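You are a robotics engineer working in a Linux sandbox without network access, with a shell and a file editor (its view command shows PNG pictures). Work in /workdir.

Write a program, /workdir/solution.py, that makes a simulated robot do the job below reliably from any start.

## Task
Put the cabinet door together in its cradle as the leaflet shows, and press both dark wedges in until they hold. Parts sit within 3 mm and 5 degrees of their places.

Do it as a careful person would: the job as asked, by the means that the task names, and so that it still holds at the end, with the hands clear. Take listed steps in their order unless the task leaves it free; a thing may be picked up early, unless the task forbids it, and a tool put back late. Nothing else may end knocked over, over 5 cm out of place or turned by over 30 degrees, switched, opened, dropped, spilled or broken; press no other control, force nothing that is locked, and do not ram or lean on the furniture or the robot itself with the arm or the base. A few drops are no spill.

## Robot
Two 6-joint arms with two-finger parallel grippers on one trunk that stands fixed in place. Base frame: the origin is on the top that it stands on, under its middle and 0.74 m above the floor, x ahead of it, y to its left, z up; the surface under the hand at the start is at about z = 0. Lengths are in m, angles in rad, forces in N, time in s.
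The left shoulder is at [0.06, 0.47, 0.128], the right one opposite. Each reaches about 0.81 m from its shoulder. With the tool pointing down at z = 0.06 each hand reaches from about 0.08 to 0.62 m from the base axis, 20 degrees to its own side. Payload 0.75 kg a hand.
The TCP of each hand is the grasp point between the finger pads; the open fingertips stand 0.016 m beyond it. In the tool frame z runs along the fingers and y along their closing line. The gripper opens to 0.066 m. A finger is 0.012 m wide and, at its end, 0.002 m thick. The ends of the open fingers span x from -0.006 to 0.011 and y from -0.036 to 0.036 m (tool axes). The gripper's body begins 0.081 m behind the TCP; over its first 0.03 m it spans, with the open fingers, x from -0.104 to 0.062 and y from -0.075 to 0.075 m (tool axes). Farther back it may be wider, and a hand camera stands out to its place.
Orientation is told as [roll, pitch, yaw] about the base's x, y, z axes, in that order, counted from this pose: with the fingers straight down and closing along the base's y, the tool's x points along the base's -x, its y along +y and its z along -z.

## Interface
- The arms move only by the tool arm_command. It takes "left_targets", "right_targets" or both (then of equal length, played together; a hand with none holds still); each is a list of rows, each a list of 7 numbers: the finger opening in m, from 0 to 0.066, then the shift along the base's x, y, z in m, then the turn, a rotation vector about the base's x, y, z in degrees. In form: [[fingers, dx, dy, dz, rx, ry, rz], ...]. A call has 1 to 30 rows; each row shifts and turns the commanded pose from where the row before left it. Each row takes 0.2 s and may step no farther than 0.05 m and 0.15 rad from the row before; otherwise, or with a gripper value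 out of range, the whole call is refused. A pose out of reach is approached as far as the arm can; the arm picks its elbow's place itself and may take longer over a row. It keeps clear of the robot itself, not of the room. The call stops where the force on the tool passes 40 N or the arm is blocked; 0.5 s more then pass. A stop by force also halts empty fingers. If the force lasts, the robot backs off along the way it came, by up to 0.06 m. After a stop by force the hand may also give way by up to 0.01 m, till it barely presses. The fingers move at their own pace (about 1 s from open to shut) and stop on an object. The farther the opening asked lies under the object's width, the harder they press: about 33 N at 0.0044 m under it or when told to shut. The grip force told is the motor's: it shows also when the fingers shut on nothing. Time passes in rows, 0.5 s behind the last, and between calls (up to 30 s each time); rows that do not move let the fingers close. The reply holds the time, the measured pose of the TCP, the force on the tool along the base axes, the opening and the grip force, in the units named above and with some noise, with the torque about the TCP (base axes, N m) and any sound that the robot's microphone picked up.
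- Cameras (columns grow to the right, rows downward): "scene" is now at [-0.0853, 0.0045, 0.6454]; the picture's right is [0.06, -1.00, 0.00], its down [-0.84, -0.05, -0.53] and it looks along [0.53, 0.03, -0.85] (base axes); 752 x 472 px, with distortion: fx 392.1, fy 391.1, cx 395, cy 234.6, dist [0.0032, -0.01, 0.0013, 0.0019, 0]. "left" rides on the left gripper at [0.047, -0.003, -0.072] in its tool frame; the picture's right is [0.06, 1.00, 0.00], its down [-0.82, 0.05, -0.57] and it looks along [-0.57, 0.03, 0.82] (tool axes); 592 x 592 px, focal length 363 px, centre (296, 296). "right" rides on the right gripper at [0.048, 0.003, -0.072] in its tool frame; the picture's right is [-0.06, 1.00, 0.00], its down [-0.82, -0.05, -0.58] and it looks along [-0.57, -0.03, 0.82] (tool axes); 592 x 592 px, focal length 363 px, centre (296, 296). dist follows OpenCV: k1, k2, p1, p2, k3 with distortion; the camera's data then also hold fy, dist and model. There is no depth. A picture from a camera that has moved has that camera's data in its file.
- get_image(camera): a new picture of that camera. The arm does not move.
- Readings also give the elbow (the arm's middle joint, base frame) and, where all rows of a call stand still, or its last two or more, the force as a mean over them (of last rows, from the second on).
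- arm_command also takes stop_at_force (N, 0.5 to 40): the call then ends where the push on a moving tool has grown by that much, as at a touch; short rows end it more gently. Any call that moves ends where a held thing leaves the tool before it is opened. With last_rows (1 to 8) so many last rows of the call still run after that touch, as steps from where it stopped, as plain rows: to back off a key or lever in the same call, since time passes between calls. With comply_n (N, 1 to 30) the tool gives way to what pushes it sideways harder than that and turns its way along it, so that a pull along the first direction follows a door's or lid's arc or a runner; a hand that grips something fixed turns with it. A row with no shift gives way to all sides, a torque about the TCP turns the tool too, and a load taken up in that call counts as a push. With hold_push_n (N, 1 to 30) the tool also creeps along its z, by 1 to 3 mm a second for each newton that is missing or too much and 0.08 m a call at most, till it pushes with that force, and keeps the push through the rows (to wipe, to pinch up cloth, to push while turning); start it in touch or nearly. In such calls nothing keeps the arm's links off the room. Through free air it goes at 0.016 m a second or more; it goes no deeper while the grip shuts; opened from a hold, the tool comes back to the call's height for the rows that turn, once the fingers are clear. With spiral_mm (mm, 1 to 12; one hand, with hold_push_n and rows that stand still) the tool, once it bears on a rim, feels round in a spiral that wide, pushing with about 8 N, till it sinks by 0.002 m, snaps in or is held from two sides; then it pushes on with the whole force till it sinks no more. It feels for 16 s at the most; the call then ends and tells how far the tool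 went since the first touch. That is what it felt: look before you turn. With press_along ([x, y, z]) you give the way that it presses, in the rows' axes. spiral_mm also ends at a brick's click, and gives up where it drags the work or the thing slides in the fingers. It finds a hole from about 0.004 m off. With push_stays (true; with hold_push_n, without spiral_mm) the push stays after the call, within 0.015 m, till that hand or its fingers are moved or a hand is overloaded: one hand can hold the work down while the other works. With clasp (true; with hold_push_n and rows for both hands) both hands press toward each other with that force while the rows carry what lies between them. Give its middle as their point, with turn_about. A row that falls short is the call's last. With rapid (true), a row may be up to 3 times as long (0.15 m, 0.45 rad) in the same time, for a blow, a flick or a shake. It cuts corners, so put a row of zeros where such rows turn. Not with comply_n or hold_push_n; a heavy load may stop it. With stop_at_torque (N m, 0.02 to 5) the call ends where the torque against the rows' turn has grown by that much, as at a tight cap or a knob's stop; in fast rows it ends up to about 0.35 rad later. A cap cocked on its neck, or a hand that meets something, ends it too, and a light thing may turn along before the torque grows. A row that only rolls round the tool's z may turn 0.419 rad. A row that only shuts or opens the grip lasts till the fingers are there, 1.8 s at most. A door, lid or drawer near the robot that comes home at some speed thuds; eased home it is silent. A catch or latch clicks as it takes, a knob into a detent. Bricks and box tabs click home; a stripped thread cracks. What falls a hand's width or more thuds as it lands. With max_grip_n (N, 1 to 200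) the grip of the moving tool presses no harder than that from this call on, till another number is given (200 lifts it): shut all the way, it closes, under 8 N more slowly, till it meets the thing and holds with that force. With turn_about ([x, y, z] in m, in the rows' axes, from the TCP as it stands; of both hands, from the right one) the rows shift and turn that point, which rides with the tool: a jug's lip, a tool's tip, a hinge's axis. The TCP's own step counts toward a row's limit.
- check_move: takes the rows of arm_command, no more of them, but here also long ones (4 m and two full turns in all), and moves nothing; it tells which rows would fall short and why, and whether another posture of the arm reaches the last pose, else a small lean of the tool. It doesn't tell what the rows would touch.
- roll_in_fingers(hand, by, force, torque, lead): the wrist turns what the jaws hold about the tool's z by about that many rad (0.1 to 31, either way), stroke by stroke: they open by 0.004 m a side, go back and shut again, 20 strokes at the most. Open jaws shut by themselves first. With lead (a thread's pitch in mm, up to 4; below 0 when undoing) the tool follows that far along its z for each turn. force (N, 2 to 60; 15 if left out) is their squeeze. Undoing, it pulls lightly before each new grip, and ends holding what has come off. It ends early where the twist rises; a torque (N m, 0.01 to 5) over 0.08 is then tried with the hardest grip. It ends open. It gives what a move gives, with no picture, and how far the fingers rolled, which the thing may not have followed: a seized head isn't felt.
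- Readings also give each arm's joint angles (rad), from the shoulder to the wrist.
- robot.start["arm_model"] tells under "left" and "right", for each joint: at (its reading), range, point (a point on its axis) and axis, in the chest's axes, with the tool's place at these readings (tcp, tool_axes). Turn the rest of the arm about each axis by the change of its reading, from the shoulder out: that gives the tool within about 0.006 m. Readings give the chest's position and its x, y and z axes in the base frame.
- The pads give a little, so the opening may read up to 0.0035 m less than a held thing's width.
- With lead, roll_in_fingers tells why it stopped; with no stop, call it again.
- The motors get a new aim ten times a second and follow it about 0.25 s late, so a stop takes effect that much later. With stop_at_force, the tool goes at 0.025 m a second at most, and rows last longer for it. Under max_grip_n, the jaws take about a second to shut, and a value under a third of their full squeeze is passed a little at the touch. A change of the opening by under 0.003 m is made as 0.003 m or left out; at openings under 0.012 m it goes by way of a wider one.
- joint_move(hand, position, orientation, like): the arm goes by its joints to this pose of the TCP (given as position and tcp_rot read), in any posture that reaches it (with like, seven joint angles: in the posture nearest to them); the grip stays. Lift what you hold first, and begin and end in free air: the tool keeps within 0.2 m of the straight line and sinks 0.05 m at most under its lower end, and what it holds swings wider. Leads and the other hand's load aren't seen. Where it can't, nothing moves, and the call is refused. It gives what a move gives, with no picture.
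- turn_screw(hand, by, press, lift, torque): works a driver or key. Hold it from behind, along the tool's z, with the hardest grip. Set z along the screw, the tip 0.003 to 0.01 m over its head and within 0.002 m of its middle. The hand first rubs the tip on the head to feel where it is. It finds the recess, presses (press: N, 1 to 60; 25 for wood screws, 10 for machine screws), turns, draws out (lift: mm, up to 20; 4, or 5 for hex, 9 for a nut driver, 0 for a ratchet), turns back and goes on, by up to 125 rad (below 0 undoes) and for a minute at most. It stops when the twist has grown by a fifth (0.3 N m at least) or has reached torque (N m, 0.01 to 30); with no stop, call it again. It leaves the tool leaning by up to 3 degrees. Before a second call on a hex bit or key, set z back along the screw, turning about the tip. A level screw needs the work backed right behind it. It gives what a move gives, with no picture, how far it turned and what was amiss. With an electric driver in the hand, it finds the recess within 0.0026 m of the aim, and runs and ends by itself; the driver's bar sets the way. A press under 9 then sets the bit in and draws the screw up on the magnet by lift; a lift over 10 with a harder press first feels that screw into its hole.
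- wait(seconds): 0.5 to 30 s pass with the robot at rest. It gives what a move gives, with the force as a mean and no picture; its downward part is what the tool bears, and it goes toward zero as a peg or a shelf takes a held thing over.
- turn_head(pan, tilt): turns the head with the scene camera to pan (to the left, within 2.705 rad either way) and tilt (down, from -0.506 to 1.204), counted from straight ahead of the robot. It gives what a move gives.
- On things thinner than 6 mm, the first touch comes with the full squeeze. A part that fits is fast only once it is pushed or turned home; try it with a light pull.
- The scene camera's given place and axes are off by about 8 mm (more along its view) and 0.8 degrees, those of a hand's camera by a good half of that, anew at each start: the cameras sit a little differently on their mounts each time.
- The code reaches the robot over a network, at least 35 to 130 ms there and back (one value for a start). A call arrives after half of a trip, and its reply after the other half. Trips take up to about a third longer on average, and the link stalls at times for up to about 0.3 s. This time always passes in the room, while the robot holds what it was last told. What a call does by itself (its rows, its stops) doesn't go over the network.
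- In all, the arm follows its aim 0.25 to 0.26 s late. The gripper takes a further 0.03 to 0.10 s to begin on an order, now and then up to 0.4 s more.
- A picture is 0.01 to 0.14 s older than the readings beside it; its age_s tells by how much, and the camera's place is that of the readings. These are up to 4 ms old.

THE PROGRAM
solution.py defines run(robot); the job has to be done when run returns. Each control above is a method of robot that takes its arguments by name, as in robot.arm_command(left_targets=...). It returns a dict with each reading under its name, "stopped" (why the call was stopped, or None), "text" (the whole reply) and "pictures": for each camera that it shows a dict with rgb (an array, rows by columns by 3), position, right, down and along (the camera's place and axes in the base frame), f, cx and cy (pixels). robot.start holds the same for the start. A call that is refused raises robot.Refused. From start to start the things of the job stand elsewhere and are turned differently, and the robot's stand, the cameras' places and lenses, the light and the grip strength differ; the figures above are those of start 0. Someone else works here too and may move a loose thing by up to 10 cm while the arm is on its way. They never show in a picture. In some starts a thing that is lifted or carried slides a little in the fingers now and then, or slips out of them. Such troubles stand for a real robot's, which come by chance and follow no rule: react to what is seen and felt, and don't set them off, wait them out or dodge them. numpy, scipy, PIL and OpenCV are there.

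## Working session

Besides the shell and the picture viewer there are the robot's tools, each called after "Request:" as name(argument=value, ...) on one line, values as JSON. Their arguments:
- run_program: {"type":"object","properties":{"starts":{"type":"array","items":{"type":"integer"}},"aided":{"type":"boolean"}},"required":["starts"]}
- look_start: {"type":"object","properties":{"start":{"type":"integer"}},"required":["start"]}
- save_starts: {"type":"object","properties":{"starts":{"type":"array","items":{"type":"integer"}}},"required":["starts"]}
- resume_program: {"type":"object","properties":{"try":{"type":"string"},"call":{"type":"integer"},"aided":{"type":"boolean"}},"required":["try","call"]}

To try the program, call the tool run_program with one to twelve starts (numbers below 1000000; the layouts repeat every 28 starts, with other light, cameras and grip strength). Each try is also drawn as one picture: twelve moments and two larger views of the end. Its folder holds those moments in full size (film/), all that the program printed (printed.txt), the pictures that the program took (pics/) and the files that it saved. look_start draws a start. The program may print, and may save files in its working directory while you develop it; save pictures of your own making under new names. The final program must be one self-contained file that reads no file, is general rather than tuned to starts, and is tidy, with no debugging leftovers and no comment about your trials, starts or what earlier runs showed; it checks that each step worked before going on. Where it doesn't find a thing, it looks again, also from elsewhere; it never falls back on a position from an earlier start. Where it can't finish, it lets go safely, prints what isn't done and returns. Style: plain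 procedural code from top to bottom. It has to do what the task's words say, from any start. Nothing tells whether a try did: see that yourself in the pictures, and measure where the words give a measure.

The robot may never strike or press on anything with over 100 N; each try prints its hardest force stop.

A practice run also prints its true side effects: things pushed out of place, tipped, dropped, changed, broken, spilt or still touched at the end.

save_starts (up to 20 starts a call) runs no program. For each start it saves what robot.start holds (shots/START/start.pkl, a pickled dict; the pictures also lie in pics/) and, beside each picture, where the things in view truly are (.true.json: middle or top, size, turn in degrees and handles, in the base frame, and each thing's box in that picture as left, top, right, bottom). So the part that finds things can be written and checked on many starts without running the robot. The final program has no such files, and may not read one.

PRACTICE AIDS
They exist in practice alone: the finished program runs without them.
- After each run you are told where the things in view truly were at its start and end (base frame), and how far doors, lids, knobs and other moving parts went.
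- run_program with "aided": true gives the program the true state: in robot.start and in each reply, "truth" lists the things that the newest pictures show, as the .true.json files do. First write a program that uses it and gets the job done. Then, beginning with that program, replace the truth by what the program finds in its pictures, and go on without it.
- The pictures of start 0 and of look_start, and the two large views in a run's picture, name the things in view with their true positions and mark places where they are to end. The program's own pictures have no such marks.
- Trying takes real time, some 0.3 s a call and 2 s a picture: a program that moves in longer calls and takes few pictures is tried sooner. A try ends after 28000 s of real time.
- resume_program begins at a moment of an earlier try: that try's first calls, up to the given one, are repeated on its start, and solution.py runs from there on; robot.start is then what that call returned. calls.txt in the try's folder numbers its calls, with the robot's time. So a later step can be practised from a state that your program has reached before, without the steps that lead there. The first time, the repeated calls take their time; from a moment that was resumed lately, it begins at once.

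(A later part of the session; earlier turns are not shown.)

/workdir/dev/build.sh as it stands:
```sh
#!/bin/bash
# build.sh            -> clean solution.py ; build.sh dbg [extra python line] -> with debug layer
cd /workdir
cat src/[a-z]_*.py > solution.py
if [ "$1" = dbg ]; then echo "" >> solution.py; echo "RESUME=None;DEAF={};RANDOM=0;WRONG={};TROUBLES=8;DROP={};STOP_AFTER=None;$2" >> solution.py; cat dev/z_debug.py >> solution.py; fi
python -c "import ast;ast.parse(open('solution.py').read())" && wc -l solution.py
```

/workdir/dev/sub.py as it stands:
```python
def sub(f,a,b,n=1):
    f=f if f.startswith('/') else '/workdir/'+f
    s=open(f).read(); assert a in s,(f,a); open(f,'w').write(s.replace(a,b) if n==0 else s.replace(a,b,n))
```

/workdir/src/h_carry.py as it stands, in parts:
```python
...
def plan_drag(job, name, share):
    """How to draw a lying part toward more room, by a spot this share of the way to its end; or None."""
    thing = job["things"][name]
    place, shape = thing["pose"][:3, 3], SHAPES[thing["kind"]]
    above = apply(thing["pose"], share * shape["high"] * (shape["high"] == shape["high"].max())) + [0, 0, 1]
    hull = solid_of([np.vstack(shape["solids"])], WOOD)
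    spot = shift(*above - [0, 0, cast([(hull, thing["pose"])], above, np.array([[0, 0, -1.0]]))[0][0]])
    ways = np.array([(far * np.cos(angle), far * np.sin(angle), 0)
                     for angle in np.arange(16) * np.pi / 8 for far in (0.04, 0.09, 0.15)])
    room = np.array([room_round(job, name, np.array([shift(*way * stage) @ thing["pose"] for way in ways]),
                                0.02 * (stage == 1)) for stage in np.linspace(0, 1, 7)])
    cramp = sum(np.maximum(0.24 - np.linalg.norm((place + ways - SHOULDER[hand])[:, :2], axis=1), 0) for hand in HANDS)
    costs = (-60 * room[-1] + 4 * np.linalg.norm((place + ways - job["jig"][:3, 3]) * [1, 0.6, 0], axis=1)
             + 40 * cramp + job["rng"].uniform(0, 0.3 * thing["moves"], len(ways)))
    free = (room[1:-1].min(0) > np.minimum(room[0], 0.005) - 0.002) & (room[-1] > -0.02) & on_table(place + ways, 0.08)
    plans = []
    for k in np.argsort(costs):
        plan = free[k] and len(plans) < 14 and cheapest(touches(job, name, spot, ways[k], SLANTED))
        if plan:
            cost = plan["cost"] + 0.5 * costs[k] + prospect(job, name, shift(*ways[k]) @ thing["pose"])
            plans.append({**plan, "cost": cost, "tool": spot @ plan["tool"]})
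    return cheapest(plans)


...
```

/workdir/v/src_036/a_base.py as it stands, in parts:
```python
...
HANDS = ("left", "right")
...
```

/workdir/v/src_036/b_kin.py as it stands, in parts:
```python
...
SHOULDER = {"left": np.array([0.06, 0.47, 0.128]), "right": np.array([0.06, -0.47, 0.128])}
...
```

```bash
cd /workdir && cat src/i_job.py
```

```text
# ---------------------------------------------------------------- putting parts in

def plan_put(job, arm):
    """The best seat for the part as it is held now, or None."""
    kind = job["things"][arm["held"]]["kind"]
    flips = np.array(SYMMETRIES[kind])
    plans = []
    for seat in seats_for(job, kind):
        index, joints, cost = seat_holds(job, arm, arm["held"], seat, flips @ inverse(arm["grip"]), arm["width"])
        plans += [{"cost": cost[k], "seat": seat, "flip": flips[index[k]], "joints": joints[k]}
                  for k in range(len(index))]
    return min(plans, key=lambda plan: plan["cost"] + 3 * length(plan["seat"][:3, 3] - SHOULDER[arm["hand"]])
               * (kind == "wedge"), default=None)


def watch(job, arm, name, frame, points, keep_off, earlier=()):
    """Takes the free hand to where its camera best adds to the scene camera and earlier views in placing a part."""
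    body, others, marks = (SHAPES[job["things"][name]["kind"]], frame), bodies_of(job, name), jig_points(job)
    scene = {**job["scene lens"], "pose": job["scene"][0], "robot": arm_bodies(job["arms"][OTHER[arm["hand"]]])}
    known = np.linalg.inv(spread_of(0.003, 0.03)) + sum(sharpness(view, body, others) for view in (scene, *earlier)) / 4
    points = apply(frame, points)
    carries = np.array([carried_to(frame[:3, 3], point)[:3] for point in points])

    def liking(view, joints):
        doubt = carries @ np.linalg.inv(known + sharpness(view, body, others)) @ np.swapaxes(carries, 1, 2)
        blur = np.einsum("nii,i->", doubt, [1, 1, 0.2]) / len(points) + 0.0002 ** 2
        return 0.5 * showing(view, marks, bodies_of(job)).mean() - 0.6 * np.log(blur)

    around = np.vstack([points + offset for offset in job["rng"].normal(size=(16, 3)) * [0.006, 0.008, 0.006]])
    for near in 0.4 * np.ptp(around, axis=0).max() + np.array([0.13, 0.22, 0.33]):
        views = look_at(job, arm, around + [0, 0, 0.012], (near, near + 0.11), liking, [name], keep_off)
        if views:
            break
    return views


def tips_of(thing):
    """How far each of the part's leading points is from its place in the door, along the seat's axes."""
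    tips = np.array(FITS[thing["kind"]]["tips"])
    return apply(inverse(thing["seat"]) @ thing["pose"], tips) - tips


def height_of(thing):
    return tips_of(thing)[:, 2]


def astray(thing):
    return np.abs(tips_of(thing)[:, :2]).max()


def line_up(job, arm, watcher, rim):
    """Brings the held part's leading points just over a rim that they have to pass."""
    thing = job["things"][arm["held"]]
    fit = FITS[thing["kind"]]
    for _ in range(4):
        if hand_room(job, arm, fit["release"], arm["width"]) < -0.001:
            raise RuntimeError(f"the {thing['kind']} has turned too far in the hand")
        settle(job, arm, thing["seat"] @ shift(z=rim + 0.004) @ inverse(arm["grip"]),
               apply(arm["grip"], fit["tips"]), (1, 1, 0.3))
        before = tips_of(thing)
        measure_held(job, arm, pictures(job, watcher["hand"], "scene"))
        if np.abs(before - tips_of(thing)).max() < 0.001:
            return


def wiggle(job, arm, thing, height, radius):
    """Moves the part round in small circles while it bears lightly on what has stopped it."""
    twist = radius / PITCH if thing["kind"] == "upper stile" else 0
    circles = [shift(radius * np.cos(angle) * (not twist or angle < 7), radius * np.sin(angle), height)
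               @ turn(z=twist * np.cos(angle) * (angle > 7)) for angle in np.arange(17) * np.pi / 4]
    follow(job, arm, thing["seat"] @ np.array([*circles, shift(z=height)]) @ inverse(arm["grip"]))


def lower(job, arm, thing, stop, radius):
    """Lowers the lined-up part to this height. Where it catches or is turned aside, it ends after a wiggle."""
    fit = FITS[thing["kind"]]
    height, stalls = height_of(thing).mean(), 0
    while height > stop + 0.001 and stalls < 3:
        near_rim = any(-0.006 < height - rim < 0.012 for rim in fit["rims"])
        aim = max(height - (0.005 if near_rim else 0.01), stop - 0.002)
        edge_toward(job, arm, thing["seat"] @ shift(z=aim) @ inverse(arm["grip"]), apply(arm["grip"], fit["tips"]),
                    (1, 1, 0.7), False)
        if height - height_of(thing).mean() < 0.3 * (height - aim) or astray(thing) > 0.004:
            if height > stop + 0.003:
                return wiggle(job, arm, thing, max(aim, height - 0.007), radius)
            stalls += 1
        height = height_of(thing).mean()


def pass_rim(job, arm, watcher, rim):
    """Takes a panel just past a rim. A corner that catches turns it in the hand; then it is lifted and set aside."""
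    thing = job["things"][arm["held"]]
    for _ in range(5):
        lower(job, arm, thing, rim - 0.004, 0.0017)
        measure_held(job, arm, pictures(job, watcher["hand"], "scene"))
        heights = height_of(thing)
        if heights.max() < rim - 0.001:
            return True
        line_up(job, arm, watcher, max(rim, heights.max()))
        arm["grip"] = arm["grip"] @ shift(y=np.clip(0.3 * (heights[1] - heights[0]), -0.0008, 0.0008))
    return False


def ease_in(job, arm, watcher):
    """Lowers the part to where it is checked, and looks at it after each catch. Gives True if it is in its slot."""
    thing = job["things"][arm["held"]]
    check, rims = FITS[thing["kind"]]["check"], FITS[thing["kind"]]["rims"]
    if thing["kind"] == "panel" and not all(pass_rim(job, arm, watcher, rim) for rim in rims[:2]):
        return False
    for radius in (0.0017, 0.0023, 0.0029, 0.0029, 0.0017):
        lower(job, arm, thing, check, radius)
        measure_held(job, arm, pictures(job, watcher["hand"], "scene"))
        if length(difference(thing["pose"], thing["seat"])[3:]) > 0.12 or astray(thing) > 0.008:
            break
        if height_of(thing).max() < check + 0.005:
            return True
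        if height_of(thing).min() > rims[0] - 0.0015:
            line_up(job, arm, watcher, rims[0])
    return False


def hand_room(job, arm, height, opening):
    """The clearance that the arm would have with its part at this height over the seat."""
    tool = job["things"][arm["held"]]["seat"] @ shift(z=height) @ inverse(arm["grip"])
    joints = postures(arm["hand"], tool, arm["errors"])[int(arm["joints"][4] < 0)]
    return room_for(arm, joints, bodies_of(job, arm["held"]), opening)[0] if np.isfinite(joints).all() else -1


def lowest_free(job, arm):
    """How low the held part can be taken before the hand comes too near the door."""
    height = FITS[job["things"][arm["held"]]["kind"]]["release"]
    while height > 0.005 and hand_room(job, arm, height - 0.002, arm["width"] + SLACK) > 0.003:
        height -= 0.002
    return height


def draw_out(job, arm):
    """Lifts the held part straight up if it stands in the door."""
    thing = job["things"][arm["held"]]
    corners = np.vstack(SHAPES[thing["kind"]]["solids"])
    for seat in seats_for(job, thing["kind"]):
        height = apply(thing["pose"], corners)[:, 2].min() - apply(seat, corners)[:, 2].min()
        rise = FITS[thing["kind"]]["rims"][0] + HOVER - height
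        if length(thing["pose"][:2, 3] - seat[:2, 3]) < 0.02 and 0.008 < rise < 0.2:
            steer(job, arm, shift(z=rise) @ tool_of(arm))


def put(job, arm, plan):
    """Lines the held part up over its seat, lowers it in and lets go."""
    name, watcher = arm["held"], job["arms"][OTHER[arm["hand"]]]
    thing, seat = job["things"][name], plan["seat"]
    fit = FITS[thing["kind"]]
    arm["grip"] = arm["grip"] @ plan["flip"]
    thing["seat"] = seat
    park(job, watcher)
    travel(job, arm, plan["joints"][-1])
    swept, views = [body for at in plan["joints"] for body in arm_bodies(arm, at)], []
    for _ in range(3):
        planned = thing["pose"]
        views = watch(job, watcher, name, planned, fit["tips"], swept, views)
        measure_held(job, arm, pictures(job, arm["hand"]), views + pictures(job, "scene"))
        check_unmoved(thing, planned, inverse(arm["grip"]), 2)
        line_up(job, arm, watcher, fit["rims"][0])
        if ease_in(job, arm, watcher):
            break
        draw_out(job, arm)
    else:
        arm["failed"].append(seat @ shift(z=fit["release"]) @ inverse(arm["grip"]))
        raise RuntimeError(f"the {thing['kind']} doesn't go in")
    thing["pose"] = seat @ shift(z=height_of(thing).mean())
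    arm["grip"] = inverse(tool_of(arm)) @ thing["pose"]
    lower(job, arm, thing, lowest_free(job, arm), 0.0012)
    arm["held"] = None
    thing.update(state="placed", pushes=0, puts=thing["puts"] + 1, pose=seat @ shift(z=height_of(thing).mean() / 2))
    set_fingers(job, arm, widest(arm, plan["joints"][:2], arm["width"], bodies_of(job, name)))
    back_off(job, arm)
    check_placed(job, name, pictures(job, *HANDS, "scene"))


def check_placed(job, name, views):
    """Measures how high a part stands in the door. One that has left its slot counts as loose again."""
    thing = job["things"][name]
    thing["pose"] = thing["seat"] @ shift(z=max(height_of(thing).mean(), 0))
    doubt = own_spread(thing["seat"], np.array([0.0005, 0.0007, 0.003]), np.array([0.015, 0.005, 0.005]))
    if refit(job, name, [[view for view in views if view.get("fitted")]], doubt) < 1:
        thing["misses"] += 1
        lose(job, name)
    if not in_slot(thing):
        thing["state"] = "loose"
        raise RuntimeError(f"the {thing['kind']} stands askew")


def push_home(job, name):
    """Presses on the top of a placed part, on the side that stands higher, with the shut fingertips."""
    thing = job["things"][name]
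    fit = FITS[thing["kind"]]
    side = np.sign(fit["tips"][height_of(thing).argmax()][1])
    top = np.r_[0, fit["push"][0] * side, SHAPES[thing["kind"]]["high"][2]]
    thing["pushes"] += 1
    plan = cheapest(touches(job, name, pose(thing["seat"][:3, :3], apply(thing["pose"], top)), np.zeros(3), STEEP))
    if not plan:
        raise RuntimeError(f"the {thing['kind']} can't be reached from above")
    arm, watcher = plan["arm"], job["arms"][OTHER[plan["arm"]["hand"]]]
    park(job, watcher)
    set_fingers(job, arm, 0)
    travel(job, arm, plan["joints"][0])
    swept = [body for at in plan["joints"] for body in arm_bodies(arm, at)]
    views = watch(job, watcher, name, thing["pose"], [top], swept)
    check_placed(job, name, views + pictures(job, arm["hand"], "scene"))
    touch, job["pressed"] = pose(thing["seat"][:3, :3], apply(thing["pose"], top)) @ plan["tool"], thing
    try:
        feel_down(job, arm, touch, height_of(thing).max() + 0.003)
        for share in (0.5, 0.7, 0.9, 1, 1, 0.3):
            if thing["kind"] == "wedge" and not thing["fast"]:
                top[1] -= 0.0008        # it only snaps fast if its head doesn't lean outward
            press(job, arm, thing["seat"] @ shift(*top) @ plan["tool"], fit["push"][1] * share)
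    finally:
        steer(job, arm, shift(z=BACK_OFF) @ touch)
    if not thing["fast"]:
        thing["pose"] = shift(z=-height_of(thing).mean() / 2) @ thing["pose"]
        check_placed(job, name, pictures(job, *HANDS, "scene"))


def seated(thing):
    """Whether the part is down in its seat, and a wedge also has snapped fast."""
    if thing["state"] != "placed" or thing["kind"] == "wedge":
        return thing["state"] == "placed" and thing["fast"] and height_of(thing).max() < 0.0035
    return height_of(thing).mean() < 0.0025 and height_of(thing).max() < 0.0035


# ---------------------------------------------------------------- the job

STEPS = [["rail 1", "rail 2", "rail 3"], ["panel 1", "panel 2"], ["upper stile"], ["wedge 1", "wedge 2"]]
PUSHES = 2              # on a part that stands proud, before it is taken out and put in anew
ROUNDS = 80             # of work on the door, of which about 22 are needed if nothing goes wrong
PATIENCE = 12           # how often the same trouble may come in a row


def lying_on(job, name):
    """The loose things that would be lifted along with this one."""
    thing = job["things"][name]
    points = apply(thing["pose"], SHAPES[thing["kind"]]["points"])
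    lifted = np.vstack([points + [0, 0, lift] for lift in (0.008, 0.02, 0.035)])
    return [other for other, loose in job["things"].items()
            if other != name and loose["state"] == "loose" and loose["pose"][2, 3] > thing["pose"][2, 3] - 0.005
            and loose["kind"] in RAILS and within(SHAPES["rail"], apply(inverse(loose["pose"]), lifted), -0.002).any()]


def hemmed_in(job, name):
    """Whether the growing door would keep the hands from taking this part well."""
    thing = job["things"][name]
    tools, widths, costs = GRASPS[thing["kind"]]
    around, least = bodies_of(job, *(other for other in LOOSE if other != "leaflet")), []
    for bodies in (around, around + door_to_come(job, thing["kind"])):
        found = [holds(arm, thing["pose"] @ tools, widths + SLACK, lift_for(thing), bodies)
                 for arm in job["arms"].values()]
        least.append(min((cost + costs[index]).min(initial=9) for index, _, cost in found))
    return least[1] > least[0] + 0.4


def in_the_way(job):
    """Whether the upper stile should be moved aside now, before the door grows beside it."""
    stile = job["things"]["upper stile"]
    return stile["moves"] < 2 and not lying_on(job, "upper stile") and hemmed_in(job, "upper stile")


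def take_one(job, names):
    """Picks up one of the named parts: the uppermost first, and before others one that the door would hem in."""
    things = job["things"]
    order = sorted(names, key=lambda name: 0.01 * things[name]["misses"] + len(lying_on(job, name))
                   - things[name]["pose"][2, 3] - 0.03 * (things[name]["kind"] in RAILS and hemmed_in(job, name)))
    for name in order:
        if things[name]["kind"] == "wedge" and (things[name]["tumbled"] or things[name]["misses"] > 1):
            read_taper(job, name)
        lying = things[name]["pose"][2, 3] < 0.025
        plan = not (lying and things[name]["misses"] > 2) and plan_pick(job, name)
        if plan:
            return pick(job, name, plan)
        plan = things[name]["kind"] == "wedge" and plan_tweeze(job, name)
        if plan:
            pick(job, name, plan)
            things[name]["tumbled"] = True
            return set_down(job, plan["arm"])
        plan = things[name]["misses"] < 5 and plan_scoop(job, name)
        if plan:
            return scoop(job, name, plan)
    drag(job, min(order, key=lambda name: things[name]["moves"] // 2))


def deliver(job, arm):
    """Puts the held part into the door, after handing it over where this hold won't do."""
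    name, thing = arm["held"], job["things"][arm["held"]]
    thing["tries"] += 1
    if thing["tries"] > 7:
        let_go(job, arm)
    draw_out(job, arm)
    if thing["tries"] > 4:
        thing.update(kind=LOOSE.get(name, thing["kind"]), tumbled=True)
        return set_down(job, arm)
    if thing["kind"] == "rail" or (thing["kind"] == "upper stile" and thing["tumbled"]):
        read_grooves(job, arm)
    for _ in range(5):
        taker = job["arms"][OTHER[arm["hand"]]]
        plan = plan_put(job, arm)
        if plan and plan["cost"] < HAND_OVER:
            return put(job, arm, plan)
        better = plan_hand_over(job, arm, good_grasps(job, taker, name))
        if plan and not better:
            return put(job, arm, plan)
        if not better and thing["kind"] != "wedge":
            better = plan_hand_over(job, arm, GRASPS[thing["kind"]])
        if not better:
            break
        hand_over(job, arm, better)
        arm = taker
    set_down(job, arm)
    raise RuntimeError(f"no hold was found with which the {thing['kind']} can be put in")


def plan_relay(job, name, waiting):
    """How to take a wedge on from its slot to the other one, where the next wedge would be hard to bring."""
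    thing = job["things"][name]
    if thing["kind"] != "wedge" or thing["pushes"] or not waiting:
        return None
    taken, free, stock = (frame[:3, 3] for frame in (thing["seat"], seats_for(job, "wedge")[0],
                                                     job["things"][waiting[0]]["pose"]))
    if length(free - stock) < length(taken - stock):
        return None
    onward = plan_pick(job, name, hands=[min(HANDS, key=lambda hand: length(SHOULDER[hand] - free))])
    direct = plan_pick(job, waiting[0])
    return onward if onward and not (direct and direct["cost"] < onward["cost"] + 0.4) else None


def unfinished(thing):
    """Whether there is still something to be tried with this part."""
    tried_all = thing["state"] == "placed" and thing["pushes"] >= PUSHES and thing["puts"] >= 4
    return not (seated(thing) or thing["fast"] or tried_all)


def build_door(job):
    """Does the next thing toward the finished door. Gives True once there is nothing more to do."""
    things = job["things"]
    holder = next((arm for arm in job["arms"].values() if arm["held"]), None)
    if not holder and any(thing["state"] == "lost" for thing in things.values()):
        check_loose(job)
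    step = next((names for names in STEPS if any(unfinished(things[name]) for name in names)), [])
    proud = [name for name in step if things[name]["state"] == "placed" and unfinished(things[name])]
    waiting = [name for name in step if things[name]["state"] != "placed"]
    if holder and holder["held"] not in step:
        set_down(job, holder)
    elif holder:
        deliver(job, holder)
    elif proud and things[proud[0]]["pushes"] >= PUSHES:
        things[proud[0]]["state"] = "loose"
    elif proud:
        relay = plan_relay(job, proud[0], waiting)
        if relay:
            park(job, job["arms"][OTHER[relay["arm"]["hand"]]])
            pick(job, proud[0], relay)
        else:
            push_home(job, proud[0])
    elif waiting:
        if check_loose(job):
            return False
        aside = things["upper stile"]["state"] == "loose" and "upper stile" not in step and in_the_way(job)
        plan = aside and plan_pick(job, "upper stile", onward=False)
        if plan:
            pick(job, "upper stile", plan)
        else:
            take_one(job, waiting)
    return not (holder or step) and not check_loose(job)


def clear_hands(job):
    for arm in job["arms"].values():
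        if arm["held"]:
            draw_out(job, arm)
            set_down(job, arm)
    for arm in job["arms"].values():
        park(job, arm)
    return True


def recover(job):
    """Opens fingers that have shut on something by chance, and measures a held part anew after a knock."""
    for arm in job["arms"].values():
        if not arm["held"] and arm["opening"] == 0 and arm["width"] > 0.003:
            set_fingers(job, arm, arm["width"] + 0.012)
        if arm.pop("knocked", False) and arm["held"]:
            measure_held(job, arm, *singly(job, "scene", arm["hand"]))


def persist(job, step, most):
    """Repeats a step until it tells that its work is done. Gives up if one trouble comes again and again."""
    troubles = []
    for _ in range(most):
        try:
            recover(job)
            if step(job):
                return True
            troubles = []
        except RuntimeError as trouble:
            print(f"Trouble: {trouble}.")
            troubles.append(str(trouble))
            if troubles[-PATIENCE:].count(troubles[-1]) == PATIENCE:
                break
    return False


def run(robot):
    job = begin(robot)
    if persist(job, find_jig, 3) and persist(job, survey, 3):
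        persist(job, build_door, ROUNDS)
    clear = persist(job, clear_hands, 5)
    missing = [name for name in sum(STEPS, []) if name not in job["things"] or not seated(job["things"][name])]
    print(f"Not done: {', '.join(missing)}." if missing else "The door is together and both wedges hold.")
    if not clear:
        print("Not done: taking the hands clear.")
```

```bash
cd /workdir && python - <<'E'
import sys; sys.path.insert(0,'dev')
from sub import sub
sub('src/h_carry.py','''    cramp = sum(np.maximum(0.24 - np.linalg.norm((place + ways - SHOULDER[hand])[:, :2], axis=1), 0) for hand in HANDS)
''','')
sub('src/h_carry.py','''+ 40 * cramp + job["rng"]''','''+ job["rng"]''')
E
diff -r v/src_036 src; dev/build.sh; dev/fk.sh "0 1 2 3 4 5 6 7 8 9 10 11 12 13" "14 15 16 17 18 19 20 21 22 23 24 25 26 27"
```

```text
diff -r v/src_036/c_shapes.py src/c_shapes.py
135a136
>         "plinth": solid_of([drum(112, 0, 78)], ROBOT),      # nor to its own arm's base
diff -r v/src_036/e_plan.py src/e_plan.py
58c58
<                    gaps_to([base_of(arm)], outer, outer_sizes + 0.012),
---
>                    gaps_to([base_of(arm), (SHAPES["plinth"], base_of(arm)[1])], outer, outer_sizes + 0.012),
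diff -r v/src_036/h_carry.py src/h_carry.py
95c95
<     kept = apart > 0.002
---
>     kept = apart > 0.006
489a490
>     idle = arm["force"][2]
494c495
<         if before - apply(tool_of(arm), FINGERTIP)[2] < 0.001 or sunk > deepest:
---
>         if before - apply(tool_of(arm), FINGERTIP)[2] < 0.001 or sunk > deepest or arm["force"][2] > idle + 14:
2609 solution.py
0 [0.315 0.03 ] L(0.1) [end 0.1] L(0.5) [mid 0.1] L(1.8) <17 R> [end 0.1] R(0.5) [pan 0.2] v14 R(1.7) <13 L> [pan 0.0] v4 L(0.0) [upp 0.0] R(0.3) [wed 0.0] v6 L(0.9) [wed 0.0] v4 R(0.3) [wed 0.0] v6 |26
1 [0.315 0.03 ] L(0.5) [end 0.1] L(0.4) [mid 0.1] L(1.7) <11 R> [end 0.0] R(0.5) [pan 0.2] v14 R(1.7) <16 L> [pan 0.0] v4 R(0.1) [upp 0.0] R(0.3) [wed 0.0] v6 L(1.0) [wed 0.0] v4 R(0.3) [wed 0.0] v6 |30
2 [0.315 0.03 ] L(0.5) [end 0.1] L(0.4) [mid 0.1] L(1.9) <18 R> [end 0.0] R(0.6) [pan 0.2] v14 R(1.7) <13 L> [pan 0.0] v4 L(0.0) [upp 0.0] R(0.3) [wed 0.0] v6 L(0.9) [wed 0.0] v4 R(0.3) [wed 0.0] v6 |33
3 [ 0.265 -0.02 ] 14 pen-0.24 L(0.9) <19 R> [mid 0.0] R(0.6) <17 L> [end 0.0] L(1.8) <11 R> [end 0.0] R(0.3) [pan 0.0] v6 R(1.7) <11 L> [pan 0.0] v4 R(0.0) [upp 0.0] R(0.3) [wed 0.0] v6 R(0.7) [wed 0.0] v4 |31
4 [ 0.315 -0.02 ] R(0.4) [end 0.5] L(0.4) <12 R> [end 0.0] L(0.6) [mid 0.1] R(0.2) [pan 0.0] v6 R(1.7) <16 L> [pan 0.0] v8 R(0.0) [upp 0.0] R(0.3) [wed 0.0] v6 R(0.6) [wed 0.0] v6 |33
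5 [0.315 0.03 ] L(2.0) [end 0.1] L(0.6) [mid 0.1] L(1.8) <20 R> [end 0.0] R(0.5) [pan 0.2] v14 R(1.7) <13 L> [pan 0.0] v4 R(0.1) [upp 0.0] R(0.3) [wed 0.0] v6 L(0.9) [wed 0.0] v4 R(0.3) [wed 0.0] v6 |31
6 [ 0.265 -0.02 ] L(0.5) <12 R> [end 0.0] L(0.4) [mid 0.1] R(0.7) <16 L> [end 0.9] R(0.3) [pan 0.0] v6 R(1.7) <12 L> [pan 0.0] v6 R(0.0) [upp 0.0] R(0.3) [wed 0.0] v6 R(0.7) [wed 0.0] v4 |31
7 [ 0.215 -0.02 ] L(0.6) <11 R> [end 0.0] L(0.4) <11 R> [mid 0.0] L(0.6) [end 0.1] R(0.3) [pan 0.1] v10 R(1.8) <12 L> [pan 0.1] v4 R(1.0) [upp 0.0] R(0.3) [wed 0.0] v6 R(0.8) [wed 0.0] v4 |30
8 [0.215 0.03 ] L(0.5) [end 0.1] L(0.9) [mid 0.1] L(1.8) <11 R> [end 0.0] R(0.4) [pan 0.1] v6 R(1.6) <12 L> [pan 0.0] v6 R(0.0) [upp 0.0] R(0.3) [wed 0.0] v6 L(0.9) [wed 0.0] v4 R(0.3) [wed 0.0] v6 |27
9 [0.315 0.03 ] 14 pen-3.23 L(0.1) [mid 0.1] L(0.6) <17 R> [end 0.0] L(0.6) [end 0.1] R(0.5) [pan 0.2] v14 R(1.7) <13 L> [pan 0.0] v4 L(0.0) [upp 0.0] R(0.3) [wed 0.0] v6 L(0.9) [wed 0.0] v4 R(0.3) [wed 0.0] v6 |30
10 [0.215 0.03 ] 14 pen-0.13 R(0.0) {down upper stile [ 0.38 -0.2   0.02]} L(0.1) <16 R> [end 0.0] L(0.5) <11 R> [mid 0.0] L(0.5) <15 R> [end 0.5] R(0.4) [pan 0.1] v6 R(1.7) <12 L> [pan 0.0] v6 R(0.0) [upp 0.0] R(0.3) [wed 0.0] v6 L(0.9) [wed 0.0] v4 R(0.3) [wed 0.0] v6 |37
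11 [0.315 0.03 ] L(0.5) <16 R> [end 0.0] L(0.5) [mid 0.1] L(0.5) <12 R> <13 L> [end 0.0] R(0.6) [pan 0.2] v14 R(1.7) <13 L> [pan 0.0] v4 L(0.0) [upp 0.0] R(0.3) [wed 0.0] v6 L(1.0) [wed 0.0] v4 R(0.3) [wed 0.0] v6 |29
12 [ 0.315 -0.02 ] 13 pen-0.25 R(0.0) {down upper stile [ 0.5  -0.16  0.02]} L(0.1) [end 0.1] R(0.5) <14 L> [end 0.0] L(0.5) [mid 0.1] R(0.2) [pan 0.0] v6 R(1.8) <16 L> [pan 0.0] v8 R(0.0) [upp 0.0] R(0.3) [wed 0.0] v6 R(0.6) [wed 0.0] v6 |35
13 [0.315 0.03 ] L(0.5) [end 0.1] L(0.5) [mid 0.1] L(1.7) <11 R> [end 0.0] R(0.5) [pan 0.2] v14 R(1.7) <13 L> [pan 0.0] v4 L(0.0) [upp 0.0] R(0.3) [wed 0.0] v6 L(0.9) [wed 0.0] v4 R(0.3) [wed 0.0] v6 |29
14 [ 0.315 -0.07 ] L(0.5) [end 0.1] L(1.0) [mid 0.1] R(0.8) <15 L> <13 R> [end 0.0] R(0.2) [pan 0.1] v10 R(2.0) <14 L> [pan 0.4] v12 R(0.0) [upp 0.0] R(0.3) [wed 0.0] v6 R(0.4) [wed 0.0] v4 |25
15 [0.315 0.03 ] L(0.2) [end 0.1] L(0.5) <18 R> [end 0.0] L(1.2) [mid 0.1] R(0.6) [pan 0.2] v14 R(1.7) <13 L> [pan 0.0] v4 L(0.0) [upp 0.0] R(0.3) [wed 0.0] v6 L(1.0) [wed 0.0] v4 R(0.3) [wed 0.0] v6 |30
16 [0.315 0.03 ] L(0.5) <11 R> [end 0.0] L(0.5) [mid 0.1] L(0.5) [end 0.1] R(0.5) [pan 0.2] v14 R(1.7) <12 L> [pan 0.0] v8 L(0.0) [upp 0.0] R(0.3) [wed 0.0] v6 L(1.0) [wed 0.0] v4 R(0.3) [wed 0.0] v6 |30
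17 [ 0.315 -0.07 ] R(0.0) {down upper stile [ 0.48 -0.27  0.02]} R(0.4) [end 0.1] L(0.5) [mid 0.1] L(0.5) <11 R> [end 0.0] R(0.2) [pan 0.1] v10 R(2.0) <11 L> [pan 0.4] v12 R(0.0) [upp 0.0] R(0.3) [wed 0.0] v4 R(0.4) [wed 0.0] v4 |38
18 [0.315 0.03 ] 13 pen-0.00 L(0.1) [end 0.1] L(0.5) <11 R> [end 0.0] L(0.5) [mid 0.1] R(0.5) [pan 0.2] v14 R(1.7) <12 L> [pan 0.0] v4 L(0.0) [upp 0.0] R(0.3) [wed 0.0] v6 L(0.9) [wed 0.0] v4 R(0.3) [wed 0.0] v6 |29
19 [ 0.315 -0.02 ] 13 pen-0.01 L(0.0) {down upper stile [0.53 0.02]} L(0.3) [mid 0.1] L(0.5) <11 R> [end 0.0] L(0.5) [end 0.1] R(0.3) [pan 0.0] v6 R(1.8) <19 L> [pan 0.0] v8 L(0.1) [upp 0.0] R(0.3) [wed 0.0] v6 R(0.6) [wed 0.0] v6 |34
20 [0.265 0.03 ] R(0.0) {down upper stile [ 0.45 -0.12  0.02]} R(0.6) <18 L> [end 0.0] L(0.4) [mid 0.1] L(1.8) <11 R> [end 0.0] R(0.3) [pan 0.0] v8 R(1.7) <13 L> [pan 0.0] v6 R(0.1) [upp 0.0] R(0.3) [wed 0.0] v6 R(1.2) [wed 0.3] v4 |37
21 [0.315 0.03 ] L(0.7) [end 0.1] L(0.5) [mid 0.1] R(0.5) <25 L> [end 0.3] R(0.5) [pan 0.2] v14 R(1.7) <13 L> [pan 0.0] v4 L(0.0) [upp 0.0] R(0.3) [wed 0.0] v6 L(1.0) [wed 0.0] v4 R(0.3) [wed 0.0] v6 |28
22 [ 0.315 -0.071] L(0.1) [end 0.3] L(1.1) <29 R> [end 0.0] L(0.5) [mid 0.1] R(0.2) [pan 0.1] v10 R(2.1) <15 L> [pan 0.4] v12 R(0.0) [upp 0.0] R(0.3) [wed 0.0] v6 R(0.4) [wed 0.0] v4 |28
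23 [0.215 0.03 ] 14 pen-0.01 L(0.2) [end 0.1] L(0.9) <13 R> [end 0.1] L(0.9) [mid 0.2] R(0.4) [pan 0.1] v6 R(1.7) <12 L> [pan 0.0] v6 L(0.0) [upp 0.0] R(0.3) [wed 0.0] v6 L(0.9) [wed 0.0] v4 R(0.3) [wed 0.0] v6 |29
24 [ 0.265 -0.07 ] 13 pen-0.00 L(0.1) [end 0.4] L(0.5) <11 R> [end 0.0] R(0.5) [mid 0.1] R(0.2) [pan 0.0] v10 R(1.5) [pan 1.2] v20 R(0.0) [upp 0.0] R(0.4) [wed 0.0] v6 R(0.4) [wed 0.0] v4 |29
25 [0.315 0.03 ] L(0.5) <15 R> [end 0.0] L(0.5) [mid 0.1] L(0.4) <12 R> <13 L> [end 0.0] R(0.5) [pan 0.2] v14 R(1.6) <12 L> [pan 0.0] v8 L(0.0) [upp 0.0] R(0.3) [wed 0.0] v6 L(0.9) [wed 0.0] v4 R(0.3) [wed 0.0] v6 |28
26 [0.315 0.03 ] 14 pen-0.01 L(0.3) <21 R> [end 0.0] L(0.6) [mid 0.1] L(0.5) [end 0.1] R(0.5) [pan 0.2] v14 R(1.7) <13 L> [pan 0.0] v4 L(0.0) [upp 0.0] R(0.3) [wed 0.0] v6 L(1.0) [wed 0.0] v4 R(0.3) [wed 0.0] v6 |31
27 [0.315 0.03 ] L(0.1) <12 R> [end 0.0] L(0.5) <18 R> [end 0.0] {drag [0.08 0.03 0.  ]} L(0.5) [mid 0.1] R(0.5) [pan 0.2] v14 R(1.7) <13 L> [pan 0.0] v4 L(0.0) [upp 0.0] R(0.3) [wed 0.0] v6 L(0.9) [wed 0.0] v4 R(0.3) [wed 0.0] v6 |45
```

```bash
cd /workdir && rm -rf v/src_038 && cp -r src v/src_038 && dev/build.sh dbg "TROUBLES=30;RANDOM=0"; df -h . | tail -1; du -sh runs
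```

```text
2756 solution.py
/dev/vda        252G   18G   64G  23% /
16G	runs
```

Request:
run_program(starts=[214,215,216,217,218,219,220,221,222,223,224,225])

```text
start 214: the program ran to its end; ended at 896 s after 858 calls; force stops 0; side effects: none; picture: runs/038_start214/film.png
truly, at the start (base frame, m): upper stile middle [0.107, 0.049, 0.023], turned -95.0 degrees; end rail middle [0.501, 0.352, 0.01], turned 173.0 degrees; middle rail middle [0.202, 0.005, 0.01], turned -6.0 degrees; end rail middle [0.389, 0.472, 0.023], turned 98.0 degrees; raised panel middle [0.334, -0.3, 0.074], turned -90.0 degrees; raised panel middle [0.398, -0.3, 0.074], turned -90.0 degrees; dark wedge middle [0.25, -0.258, 0.028], turned -90.0 degrees; dark wedge middle [0.25, -0.302, 0.028], turned -90.0 degrees; lower stile middle [0.315, 0.03, 0.035], turned -90.0 degrees; door leaflet middle [0.681, 0.094, 0.133], turned -94.0 degrees
truly, at the end (base frame, m): upper stile middle [0.315, 0.03, 0.2], turned -90.0 degrees; end rail middle [0.315, 0.18, 0.117], turned -90.0 degrees; middle rail middle [0.315, 0.03, 0.117], turned -90.0 degrees; end rail middle [0.315, -0.12, 0.117], turned 90.0 degrees; raised panel middle [0.315, -0.045, 0.116], turned -90.0 degrees; raised panel middle [0.315, 0.105, 0.116], turned -90.0 degrees; dark wedge middle [0.315, 0.199, 0.216], turned -90.0 degrees; dark wedge middle [0.315, -0.139, 0.216], turned 90.0 degrees
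The door is together and both wedges hold.
calls 852 clock 896 real 1008 cpu 110

start 215: the program ran to its end; ended at 921 s after 857 calls; force stops 0; side effects: none; picture: runs/038_start215/film.png
truly, at the start (base frame, m): upper stile middle [0.232, 0.028, 0.023], turned -92.0 degrees; end rail middle [0.471, 0.111, 0.01], turned 24.0 degrees; middle rail middle [0.471, 0.2, 0.02], turned -114.0 degrees; end rail middle [0.128, 0.017, 0.01], turned 179.0 degrees; raised panel middle [0.334, -0.35, 0.074], turned -90.0 degrees; raised panel middle [0.398, -0.35, 0.074], turned -90.0 degrees; dark wedge middle [0.25, -0.308, 0.028], turned -90.0 degrees; dark wedge middle [0.25, -0.352, 0.028], turned -90.0 degrees; lower stile middle [0.315, -0.02, 0.035], turned -90.0 degrees; door leaflet middle [0.69, -0.033, 0.133], turned -89.0 degrees
truly, at the end (base frame, m): upper stile middle [0.315, -0.019, 0.2], turned 90.0 degrees; end rail middle [0.315, 0.131, 0.117], turned -90.0 degrees; middle rail middle [0.315, -0.019, 0.117], turned 90.0 degrees; end rail middle [0.315, -0.169, 0.117], turned 90.0 degrees; raised panel middle [0.315, -0.094, 0.116], turned -90.0 degrees; raised panel middle [0.315, 0.056, 0.116], turned 90.0 degrees; dark wedge middle [0.315, -0.188, 0.216], turned -90.0 degrees; dark wedge middle [0.316, 0.15, 0.216], turned 90.0 degrees
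The door is together and both wedges hold.
calls 850 clock 921 real 1045 cpu 124

start 216: the program ran to its end; ended at 960 s after 910 calls; force stops 0; side effects: none; picture: runs/038_start216/film.png
truly, at the start (base frame, m): upper stile middle [0.192, 0.03, 0.023], turned -90.0 degrees; end rail middle [0.093, 0.079, 0.01], turned 3.0 degrees; middle rail middle [0.296, 0.455, 0.01], turned 58.0 degrees; end rail middle [0.403, 0.191, 0.01], turned -29.0 degrees; raised panel middle [0.284, -0.3, 0.074], turned -90.0 degrees; raised panel middle [0.348, -0.3, 0.074], turned -90.0 degrees; dark wedge middle [0.2, -0.258, 0.028], turned -90.0 degrees; dark wedge middle [0.2, -0.302, 0.028], turned -90.0 degrees; lower stile middle [0.265, 0.03, 0.035], turned -90.0 degrees; door leaflet middle [0.627, -0.058, 0.133], turned -86.0 degrees
truly, at the end (base frame, m): upper stile middle [0.265, 0.03, 0.2], turned -90.0 degrees; end rail middle [0.265, -0.12, 0.117], turned 90.0 degrees; middle rail middle [0.265, 0.03, 0.117], turned 90.0 degrees; end rail middle [0.265, 0.18, 0.117], turned -90.0 degrees; raised panel middle [0.265, -0.045, 0.116], turned -90.0 degrees; raised panel middle [0.265, 0.105, 0.116], turned -90.0 degrees; dark wedge middle [0.265, 0.199, 0.216], turned 93.0 degrees; dark wedge middle [0.265, -0.139, 0.216], turned 90.0 degrees
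Trouble: the rail is not where it was.
The door is together and both wedges hold.
calls 905 clock 959 real 1104 cpu 128

start 217: the program ran to its end; ended at 851 s after 817 calls; force stops 0; side effects: none; picture: runs/038_start217/film.png
truly, at the start (base frame, m): upper stile middle [0.176, 0.057, 0.023], turned 80.0 degrees; end rail middle [0.446, 0.399, 0.01], turned -102.0 degrees; middle rail middle [0.435, 0.212, 0.01], turned 156.0 degrees; end rail middle [0.445, -0.067, 0.01], turned 163.0 degrees; raised panel middle [0.334, -0.3, 0.074], turned -90.0 degrees; raised panel middle [0.398, -0.3, 0.074], turned -90.0 degrees; dark wedge middle [0.25, -0.258, 0.028], turned -90.0 degrees; dark wedge middle [0.25, -0.302, 0.028], turned -90.0 degrees; lower stile middle [0.315, 0.03, 0.035], turned -90.0 degrees; door leaflet middle [0.641, 0.16, 0.133], turned -93.0 degrees
truly, at the end (base frame, m): upper stile middle [0.315, 0.03, 0.2], turned -90.0 degrees; end rail middle [0.315, 0.18, 0.117], turned -90.0 degrees; middle rail middle [0.315, 0.03, 0.117], turned 90.0 degrees; end rail middle [0.315, -0.12, 0.117], turned 90.0 degrees; raised panel middle [0.315, -0.046, 0.116], turned -90.0 degrees; raised panel middle [0.315, 0.105, 0.116], turned -90.0 degrees; dark wedge middle [0.315, 0.199, 0.216], turned 91.0 degrees; dark wedge middle [0.315, -0.139, 0.216], turned -90.0 degrees
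The door is together and both wedges hold.
calls 808 clock 851 real 980 cpu 105

start 218: the program ran to its end; ended at 888 s after 828 calls; force stops 0; side effects: none; picture: runs/038_start218/film.png
truly, at the start (base frame, m): upper stile middle [0.474, -0.108, 0.023], turned 117.0 degrees; end rail middle [0.125, 0.316, 0.01], turned 110.0 degrees; middle rail middle [0.533, 0.206, 0.01], turned -3.0 degrees; end rail middle [0.301, 0.127, 0.073], turned -179.0 degrees; raised panel middle [0.334, -0.4, 0.074], turned -90.0 degrees; raised panel middle [0.398, -0.4, 0.074], turned -90.0 degrees; dark wedge middle [0.25, -0.358, 0.028], turned -90.0 degrees; dark wedge middle [0.25, -0.402, 0.028], turned -90.0 degrees; lower stile middle [0.315, -0.07, 0.035], turned -90.0 degrees; door leaflet middle [0.684, -0.07, 0.133], turned -90.0 degrees
truly, at the end (base frame, m): upper stile middle [0.315, -0.07, 0.2], turned 90.0 degrees; end rail middle [0.315, -0.22, 0.117], turned 90.0 degrees; middle rail middle [0.315, -0.071, 0.117], turned -90.0 degrees; end rail middle [0.315, 0.08, 0.117], turned -90.0 degrees; raised panel middle [0.315, -0.146, 0.116], turned -90.0 degrees; raised panel middle [0.314, 0.004, 0.116], turned -90.0 degrees; dark wedge middle [0.315, -0.239, 0.216], turned 90.0 degrees; dark wedge middle [0.315, 0.099, 0.216], turned 90.0 degrees
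Trouble: the left arm did not get to its posture.
Trouble: the rail is not where it was.
The door is together and both wedges hold.
calls 820 clock 888 real 1006 cpu 119

start 219: the program ran to its end; ended at 920 s after 861 calls; force stops 0; side effects: none; picture: runs/038_start219/film.png
truly, at the start (base frame, m): upper stile middle [0.378, 0.068, 0.023], turned -107.0 degrees; end rail middle [0.013, 0.119, 0.01], turned 105.0 degrees; middle rail middle [0.392, 0.345, 0.01], turned -25.0 degrees; end rail middle [0.128, 0.167, 0.017], turned 12.0 degrees; raised panel middle [0.234, -0.3, 0.074], turned -90.0 degrees; raised panel middle [0.298, -0.3, 0.074], turned -90.0 degrees; dark wedge middle [0.15, -0.258, 0.028], turned -90.0 degrees; dark wedge middle [0.15, -0.302, 0.028], turned -90.0 degrees; lower stile middle [0.215, 0.03, 0.035], turned -90.0 degrees; door leaflet middle [0.582, -0.004, 0.133], turned -89.0 degrees
truly, at the end (base frame, m): upper stile middle [0.215, 0.03, 0.2], turned -90.0 degrees; end rail middle [0.215, -0.12, 0.117], turned 90.0 degrees; middle rail middle [0.215, 0.031, 0.117], turned 90.0 degrees; end rail middle [0.215, 0.18, 0.117], turned -90.0 degrees; raised panel middle [0.215, -0.045, 0.116], turned -90.0 degrees; raised panel middle [0.215, 0.105, 0.116], turned -90.0 degrees; dark wedge middle [0.215, 0.199, 0.216], turned 89.0 degrees; dark wedge middle [0.215, -0.139, 0.216], turned 91.0 degrees
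Trouble: the fingers did not get hold of the rail.
The door is together and both wedges hold.
calls 855 clock 920 real 1026 cpu 115

start 220: the program ran to its end; ended at 919 s after 844 calls; force stops 0; side effects: none; picture: runs/038_start220/film.png
truly, at the start (base frame, m): upper stile middle [0.412, -0.113, 0.023], turned 109.0 degrees; end rail middle [0.329, 0.378, 0.01], turned 176.0 degrees; middle rail middle [0.123, -0.121, 0.01], turned -153.0 degrees; end rail middle [0.166, 0.123, 0.034], turned 100.0 degrees; raised panel middle [0.284, -0.4, 0.074], turned -90.0 degrees; raised panel middle [0.348, -0.4, 0.074], turned -90.0 degrees; dark wedge middle [0.2, -0.358, 0.028], turned -90.0 degrees; dark wedge middle [0.2, -0.402, 0.028], turned -90.0 degrees; lower stile middle [0.265, -0.07, 0.035], turned -90.0 degrees
truly, at the end (base frame, m): upper stile middle [0.265, -0.069, 0.2], turned 90.0 degrees; end rail middle [0.265, -0.219, 0.117], turned 90.0 degrees; middle rail middle [0.265, -0.069, 0.117], turned -90.0 degrees; end rail middle [0.265, 0.081, 0.117], turned -90.0 degrees; raised panel middle [0.264, -0.145, 0.116], turned 90.0 degrees; raised panel middle [0.265, 0.005, 0.116], turned -90.0 degrees; dark wedge middle [0.265, -0.238, 0.216], turned 90.0 degrees; dark wedge middle [0.265, 0.1, 0.216], turned 91.0 degrees
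The door is together and both wedges hold.
calls 834 clock 919 real 1048 cpu 114

start 221: the program ran to its end; ended at 856 s after 831 calls; force stops 0; side effects: none; picture: runs/038_start221/film.png
truly, at the start (base frame, m): upper stile middle [0.147, 0.115, 0.023], turned 107.0 degrees; end rail middle [0.521, 0.3, 0.01], turned 47.0 degrees; middle rail middle [0.444, 0.054, 0.01], turned 151.0 degrees; end rail middle [0.39, 0.475, 0.01], turned -96.0 degrees; raised panel middle [0.334, -0.3, 0.074], turned -90.0 degrees; raised panel middle [0.398, -0.3, 0.074], turned -90.0 degrees; dark wedge middle [0.25, -0.258, 0.028], turned -90.0 degrees; dark wedge middle [0.25, -0.302, 0.028], turned -90.0 degrees; lower stile middle [0.315, 0.03, 0.035], turned -90.0 degrees; door leaflet middle [0.602, -0.07, 0.133], turned -98.0 degrees
truly, at the end (base frame, m): upper stile middle [0.315, 0.03, 0.2], turned 90.0 degrees; end rail middle [0.315, -0.12, 0.117], turned 90.0 degrees; middle rail middle [0.315, 0.03, 0.117], turned 90.0 degrees; end rail middle [0.315, 0.18, 0.117], turned -90.0 degrees; raised panel middle [0.315, -0.045, 0.116], turned -90.0 degrees; raised panel middle [0.315, 0.106, 0.116], turned 90.0 degrees; dark wedge middle [0.315, 0.199, 0.216], turned -90.0 degrees; dark wedge middle [0.315, -0.139, 0.216], turned 89.0 degrees
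The door is together and both wedges hold.
calls 824 clock 856 real 989 cpu 111

start 222: the program ran to its end; ended at 951 s after 910 calls; force stops 0; side effects: none; picture: runs/038_start222/film.png
truly, at the start (base frame, m): upper stile middle [0.199, -0.026, 0.023], turned -93.0 degrees; end rail middle [0.191, 0.223, 0.026], turned 131.0 degrees; middle rail middle [0.165, 0.261, 0.01], turned 85.0 degrees; end rail middle [0.429, 0.121, 0.01], turned 164.0 degrees; raised panel middle [0.334, -0.3, 0.074], turned -90.0 degrees; raised panel middle [0.398, -0.3, 0.074], turned -90.0 degrees; dark wedge middle [0.25, -0.258, 0.028], turned -90.0 degrees; dark wedge middle [0.25, -0.302, 0.028], turned -90.0 degrees; lower stile middle [0.315, 0.03, 0.035], turned -90.0 degrees; door leaflet middle [0.608, 0.092, 0.133], turned -82.0 degrees
truly, at the end (base frame, m): upper stile middle [0.315, 0.03, 0.2], turned -90.0 degrees; end rail middle [0.315, -0.12, 0.117], turned 90.0 degrees; middle rail middle [0.315, 0.03, 0.117], turned 90.0 degrees; end rail middle [0.315, 0.18, 0.117], turned -90.0 degrees; raised panel middle [0.315, -0.045, 0.116], turned -90.0 degrees; raised panel middle [0.315, 0.106, 0.116], turned -90.0 degrees; dark wedge middle [0.315, 0.199, 0.216], turned 89.0 degrees; dark wedge middle [0.315, -0.139, 0.216], turned -90.0 degrees
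The door is together and both wedges hold.
calls 899 clock 951 real 1099 cpu 124

start 223: the program ran to its end; ended at 894 s after 827 calls; force stops 0; side effects: none; picture: runs/038_start223/film.png
truly, at the start (base frame, m): upper stile middle [0.195, 0.052, 0.023], turned -101.0 degrees; end rail middle [0.388, 0.106, 0.038], turned 97.0 degrees; middle rail middle [0.382, 0.041, 0.01], turned 4.0 degrees; end rail middle [0.486, 0.194, 0.01], turned 19.0 degrees; raised panel middle [0.334, -0.3, 0.074], turned -90.0 degrees; raised panel middle [0.398, -0.3, 0.074], turned -90.0 degrees; dark wedge middle [0.25, -0.258, 0.028], turned -90.0 degrees; dark wedge middle [0.25, -0.302, 0.028], turned -90.0 degrees; lower stile middle [0.315, 0.03, 0.035], turned -90.0 degrees; door leaflet middle [0.674, 0.095, 0.133], turned -91.0 degrees
truly, at the end (base frame, m): upper stile middle [0.315, 0.03, 0.2], turned -90.0 degrees; end rail middle [0.315, 0.18, 0.117], turned -90.0 degrees; middle rail middle [0.315, 0.03, 0.117], turned 90.0 degrees; end rail middle [0.315, -0.12, 0.117], turned 90.0 degrees; raised panel middle [0.315, -0.046, 0.116], turned -90.0 degrees; raised panel middle [0.315, 0.104, 0.116], turned 90.0 degrees; dark wedge middle [0.315, 0.199, 0.216], turned 91.0 degrees; dark wedge middle [0.315, -0.139, 0.216], turned -90.0 degrees
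The door is together and both wedges hold.
calls 818 clock 894 real 1012 cpu 114

start 224: the program ran to its end; ended at 968 s after 936 calls; force stops 0; side effects: none; picture: runs/038_start224/film.png
truly, at the start (base frame, m): upper stile middle [0.475, 0.137, 0.023], turned -100.0 degrees; end rail middle [0.448, 0.208, 0.043], turned 74.0 degrees; middle rail middle [0.187, 0.164, 0.01], turned 46.0 degrees; end rail middle [0.315, 0.41, 0.01], turned 78.0 degrees; raised panel middle [0.334, -0.3, 0.074], turned -90.0 degrees; raised panel middle [0.398, -0.3, 0.074], turned -90.0 degrees; dark wedge middle [0.25, -0.258, 0.028], turned -90.0 degrees; dark wedge middle [0.25, -0.302, 0.028], turned -90.0 degrees; lower stile middle [0.315, 0.03, 0.035], turned -90.0 degrees; door leaflet middle [0.642, 0.056, 0.133], turned -90.0 degrees
truly, at the end (base frame, m): upper stile middle [0.315, 0.03, 0.2], turned 90.0 degrees; end rail middle [0.315, -0.121, 0.117], turned 90.0 degrees; middle rail middle [0.315, 0.029, 0.117], turned 90.0 degrees; end rail middle [0.315, 0.179, 0.117], turned -90.0 degrees; raised panel middle [0.315, -0.046, 0.116], turned -90.0 degrees; raised panel middle [0.315, 0.104, 0.116], turned -90.0 degrees; dark wedge middle [0.315, 0.199, 0.216], turned -90.0 degrees; dark wedge middle [0.315, -0.139, 0.216], turned -90.0 degrees
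The door is together and both wedges hold.
calls 928 clock 968 real 1105 cpu 114

start 225: the program ran to its end; ended at 992 s after 865 calls; force stops 0; side effects: none; picture: runs/038_start225/film.png
truly, at the start (base frame, m): upper stile middle [0.483, -0.077, 0.023], turned 104.0 degrees; end rail middle [0.159, 0.121, 0.01], turned 34.0 degrees; middle rail middle [0.33, 0.458, 0.01], turned 66.0 degrees; end rail middle [0.477, 0.244, 0.01], turned 161.0 degrees; raised panel middle [0.334, -0.3, 0.074], turned -90.0 degrees; raised panel middle [0.398, -0.3, 0.074], turned -90.0 degrees; dark wedge middle [0.25, -0.258, 0.028], turned -90.0 degrees; dark wedge middle [0.25, -0.302, 0.028], turned -90.0 degrees; lower stile middle [0.315, 0.03, 0.035], turned -90.0 degrees; door leaflet middle [0.675, 0.024, 0.133], turned -85.0 degrees
truly, at the end (base frame, m): upper stile middle [0.315, 0.03, 0.2], turned 90.0 degrees; end rail middle [0.315, -0.12, 0.117], turned 90.0 degrees; middle rail middle [0.315, 0.03, 0.117], turned 90.0 degrees; end rail middle [0.315, 0.18, 0.117], turned -90.0 degrees; raised panel middle [0.314, -0.046, 0.116], turned -90.0 degrees; raised panel middle [0.315, 0.104, 0.116], turned -90.0 degrees; dark wedge middle [0.315, 0.199, 0.216], turned 89.0 degrees; dark wedge middle [0.315, -0.139, 0.216], turned 89.0 degrees
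The door is together and both wedges hold.
calls 861 clock 992 real 1088 cpu 120
```

```bash
cd /workdir; cat dev/lg.sh; grep -n -i "trouble\|posture" runs/038_start218/log.txt | head; n=$(grep -n "did not get to" runs/038_start218/log.txt | head -1 | cut -d: -f1); sed -n "$((n-25)),$((n+25))p" runs/038_start218/log.txt | cut -c1-260
```

```text
#!/bin/bash
# lg.sh RUN from to [all]
f=/workdir/runs/$1/log.txt
if [ -n "$4" ]; then awk -v a=$2 -v b=$3 '$1>=a && $1<=b' $f | cut -c1-210; else awk -v a=${2:-0} -v b=${3:-99999} '$1>=a && $1<=b' $f | grep -vE "^ *[0-9]+ +[0-9.]+ +(steer|snap|edge|settle|groove_c|close_on|deliver|check_placed|lower|REFUSED|-> [0-9.]+$)" | sed -E 's/^ *([0-9]+) +[0-9.]+ +/\1 /' | cut -c1-200; fi
229: 270  318.8  TROUBLE the rail is not where it wassed: invalid option -- '2'
Usage: sed [OPTION]... {script-only-if-no-other-script} [input-file]...

  -n, --quiet, --silent
                 suppress automatic printing of pattern space
      --debug
                 annotate program execution
  -e script, --expression=script
                 add the script to the commands to be executed
  -f script-file, --file=script-file
                 add the contents of script-file to the commands to be executed
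  --follow-symlinks
                 follow symlinks when processing in place
  -i[SUFFIX], --in-place[=SUFFIX]
                 edit files in place (makes backup if SUFFIX supplied)
  -l N, --line-length=N
                 specify the desired line-wrap length for the 'l' command
  --posix
                 disable all GNU extensions.
  -E, -r, --regexp-extended
                 use extended regular expressions in the script
                 (for portability use POSIX -E).
  -s, --separate
                 consider files as separate rather than as a single,
                 continuous long stream.
      --sandbox
                 operate in sandbox mode (disable e/r/w commands).
  -u, --unbuffered
                 load minimal amounts of data from the input files and flush
                 the output buffers more often
  -z, --null-data
                 separate lines by NUL characters
      --help     display this help and exit
      --version  output version information and exit

If no -e, --expression, -f, or --file option is given, then the first
non-option argument is taken as the sed script to interpret.  All
remaining arguments are names of input files; if no input files are
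specified, then the standard input is read.

GNU sed home page: <https://www.gnu.org/software/sed/>.
General help using GNU software: <https://www.gnu.org/gethelp/>.
```

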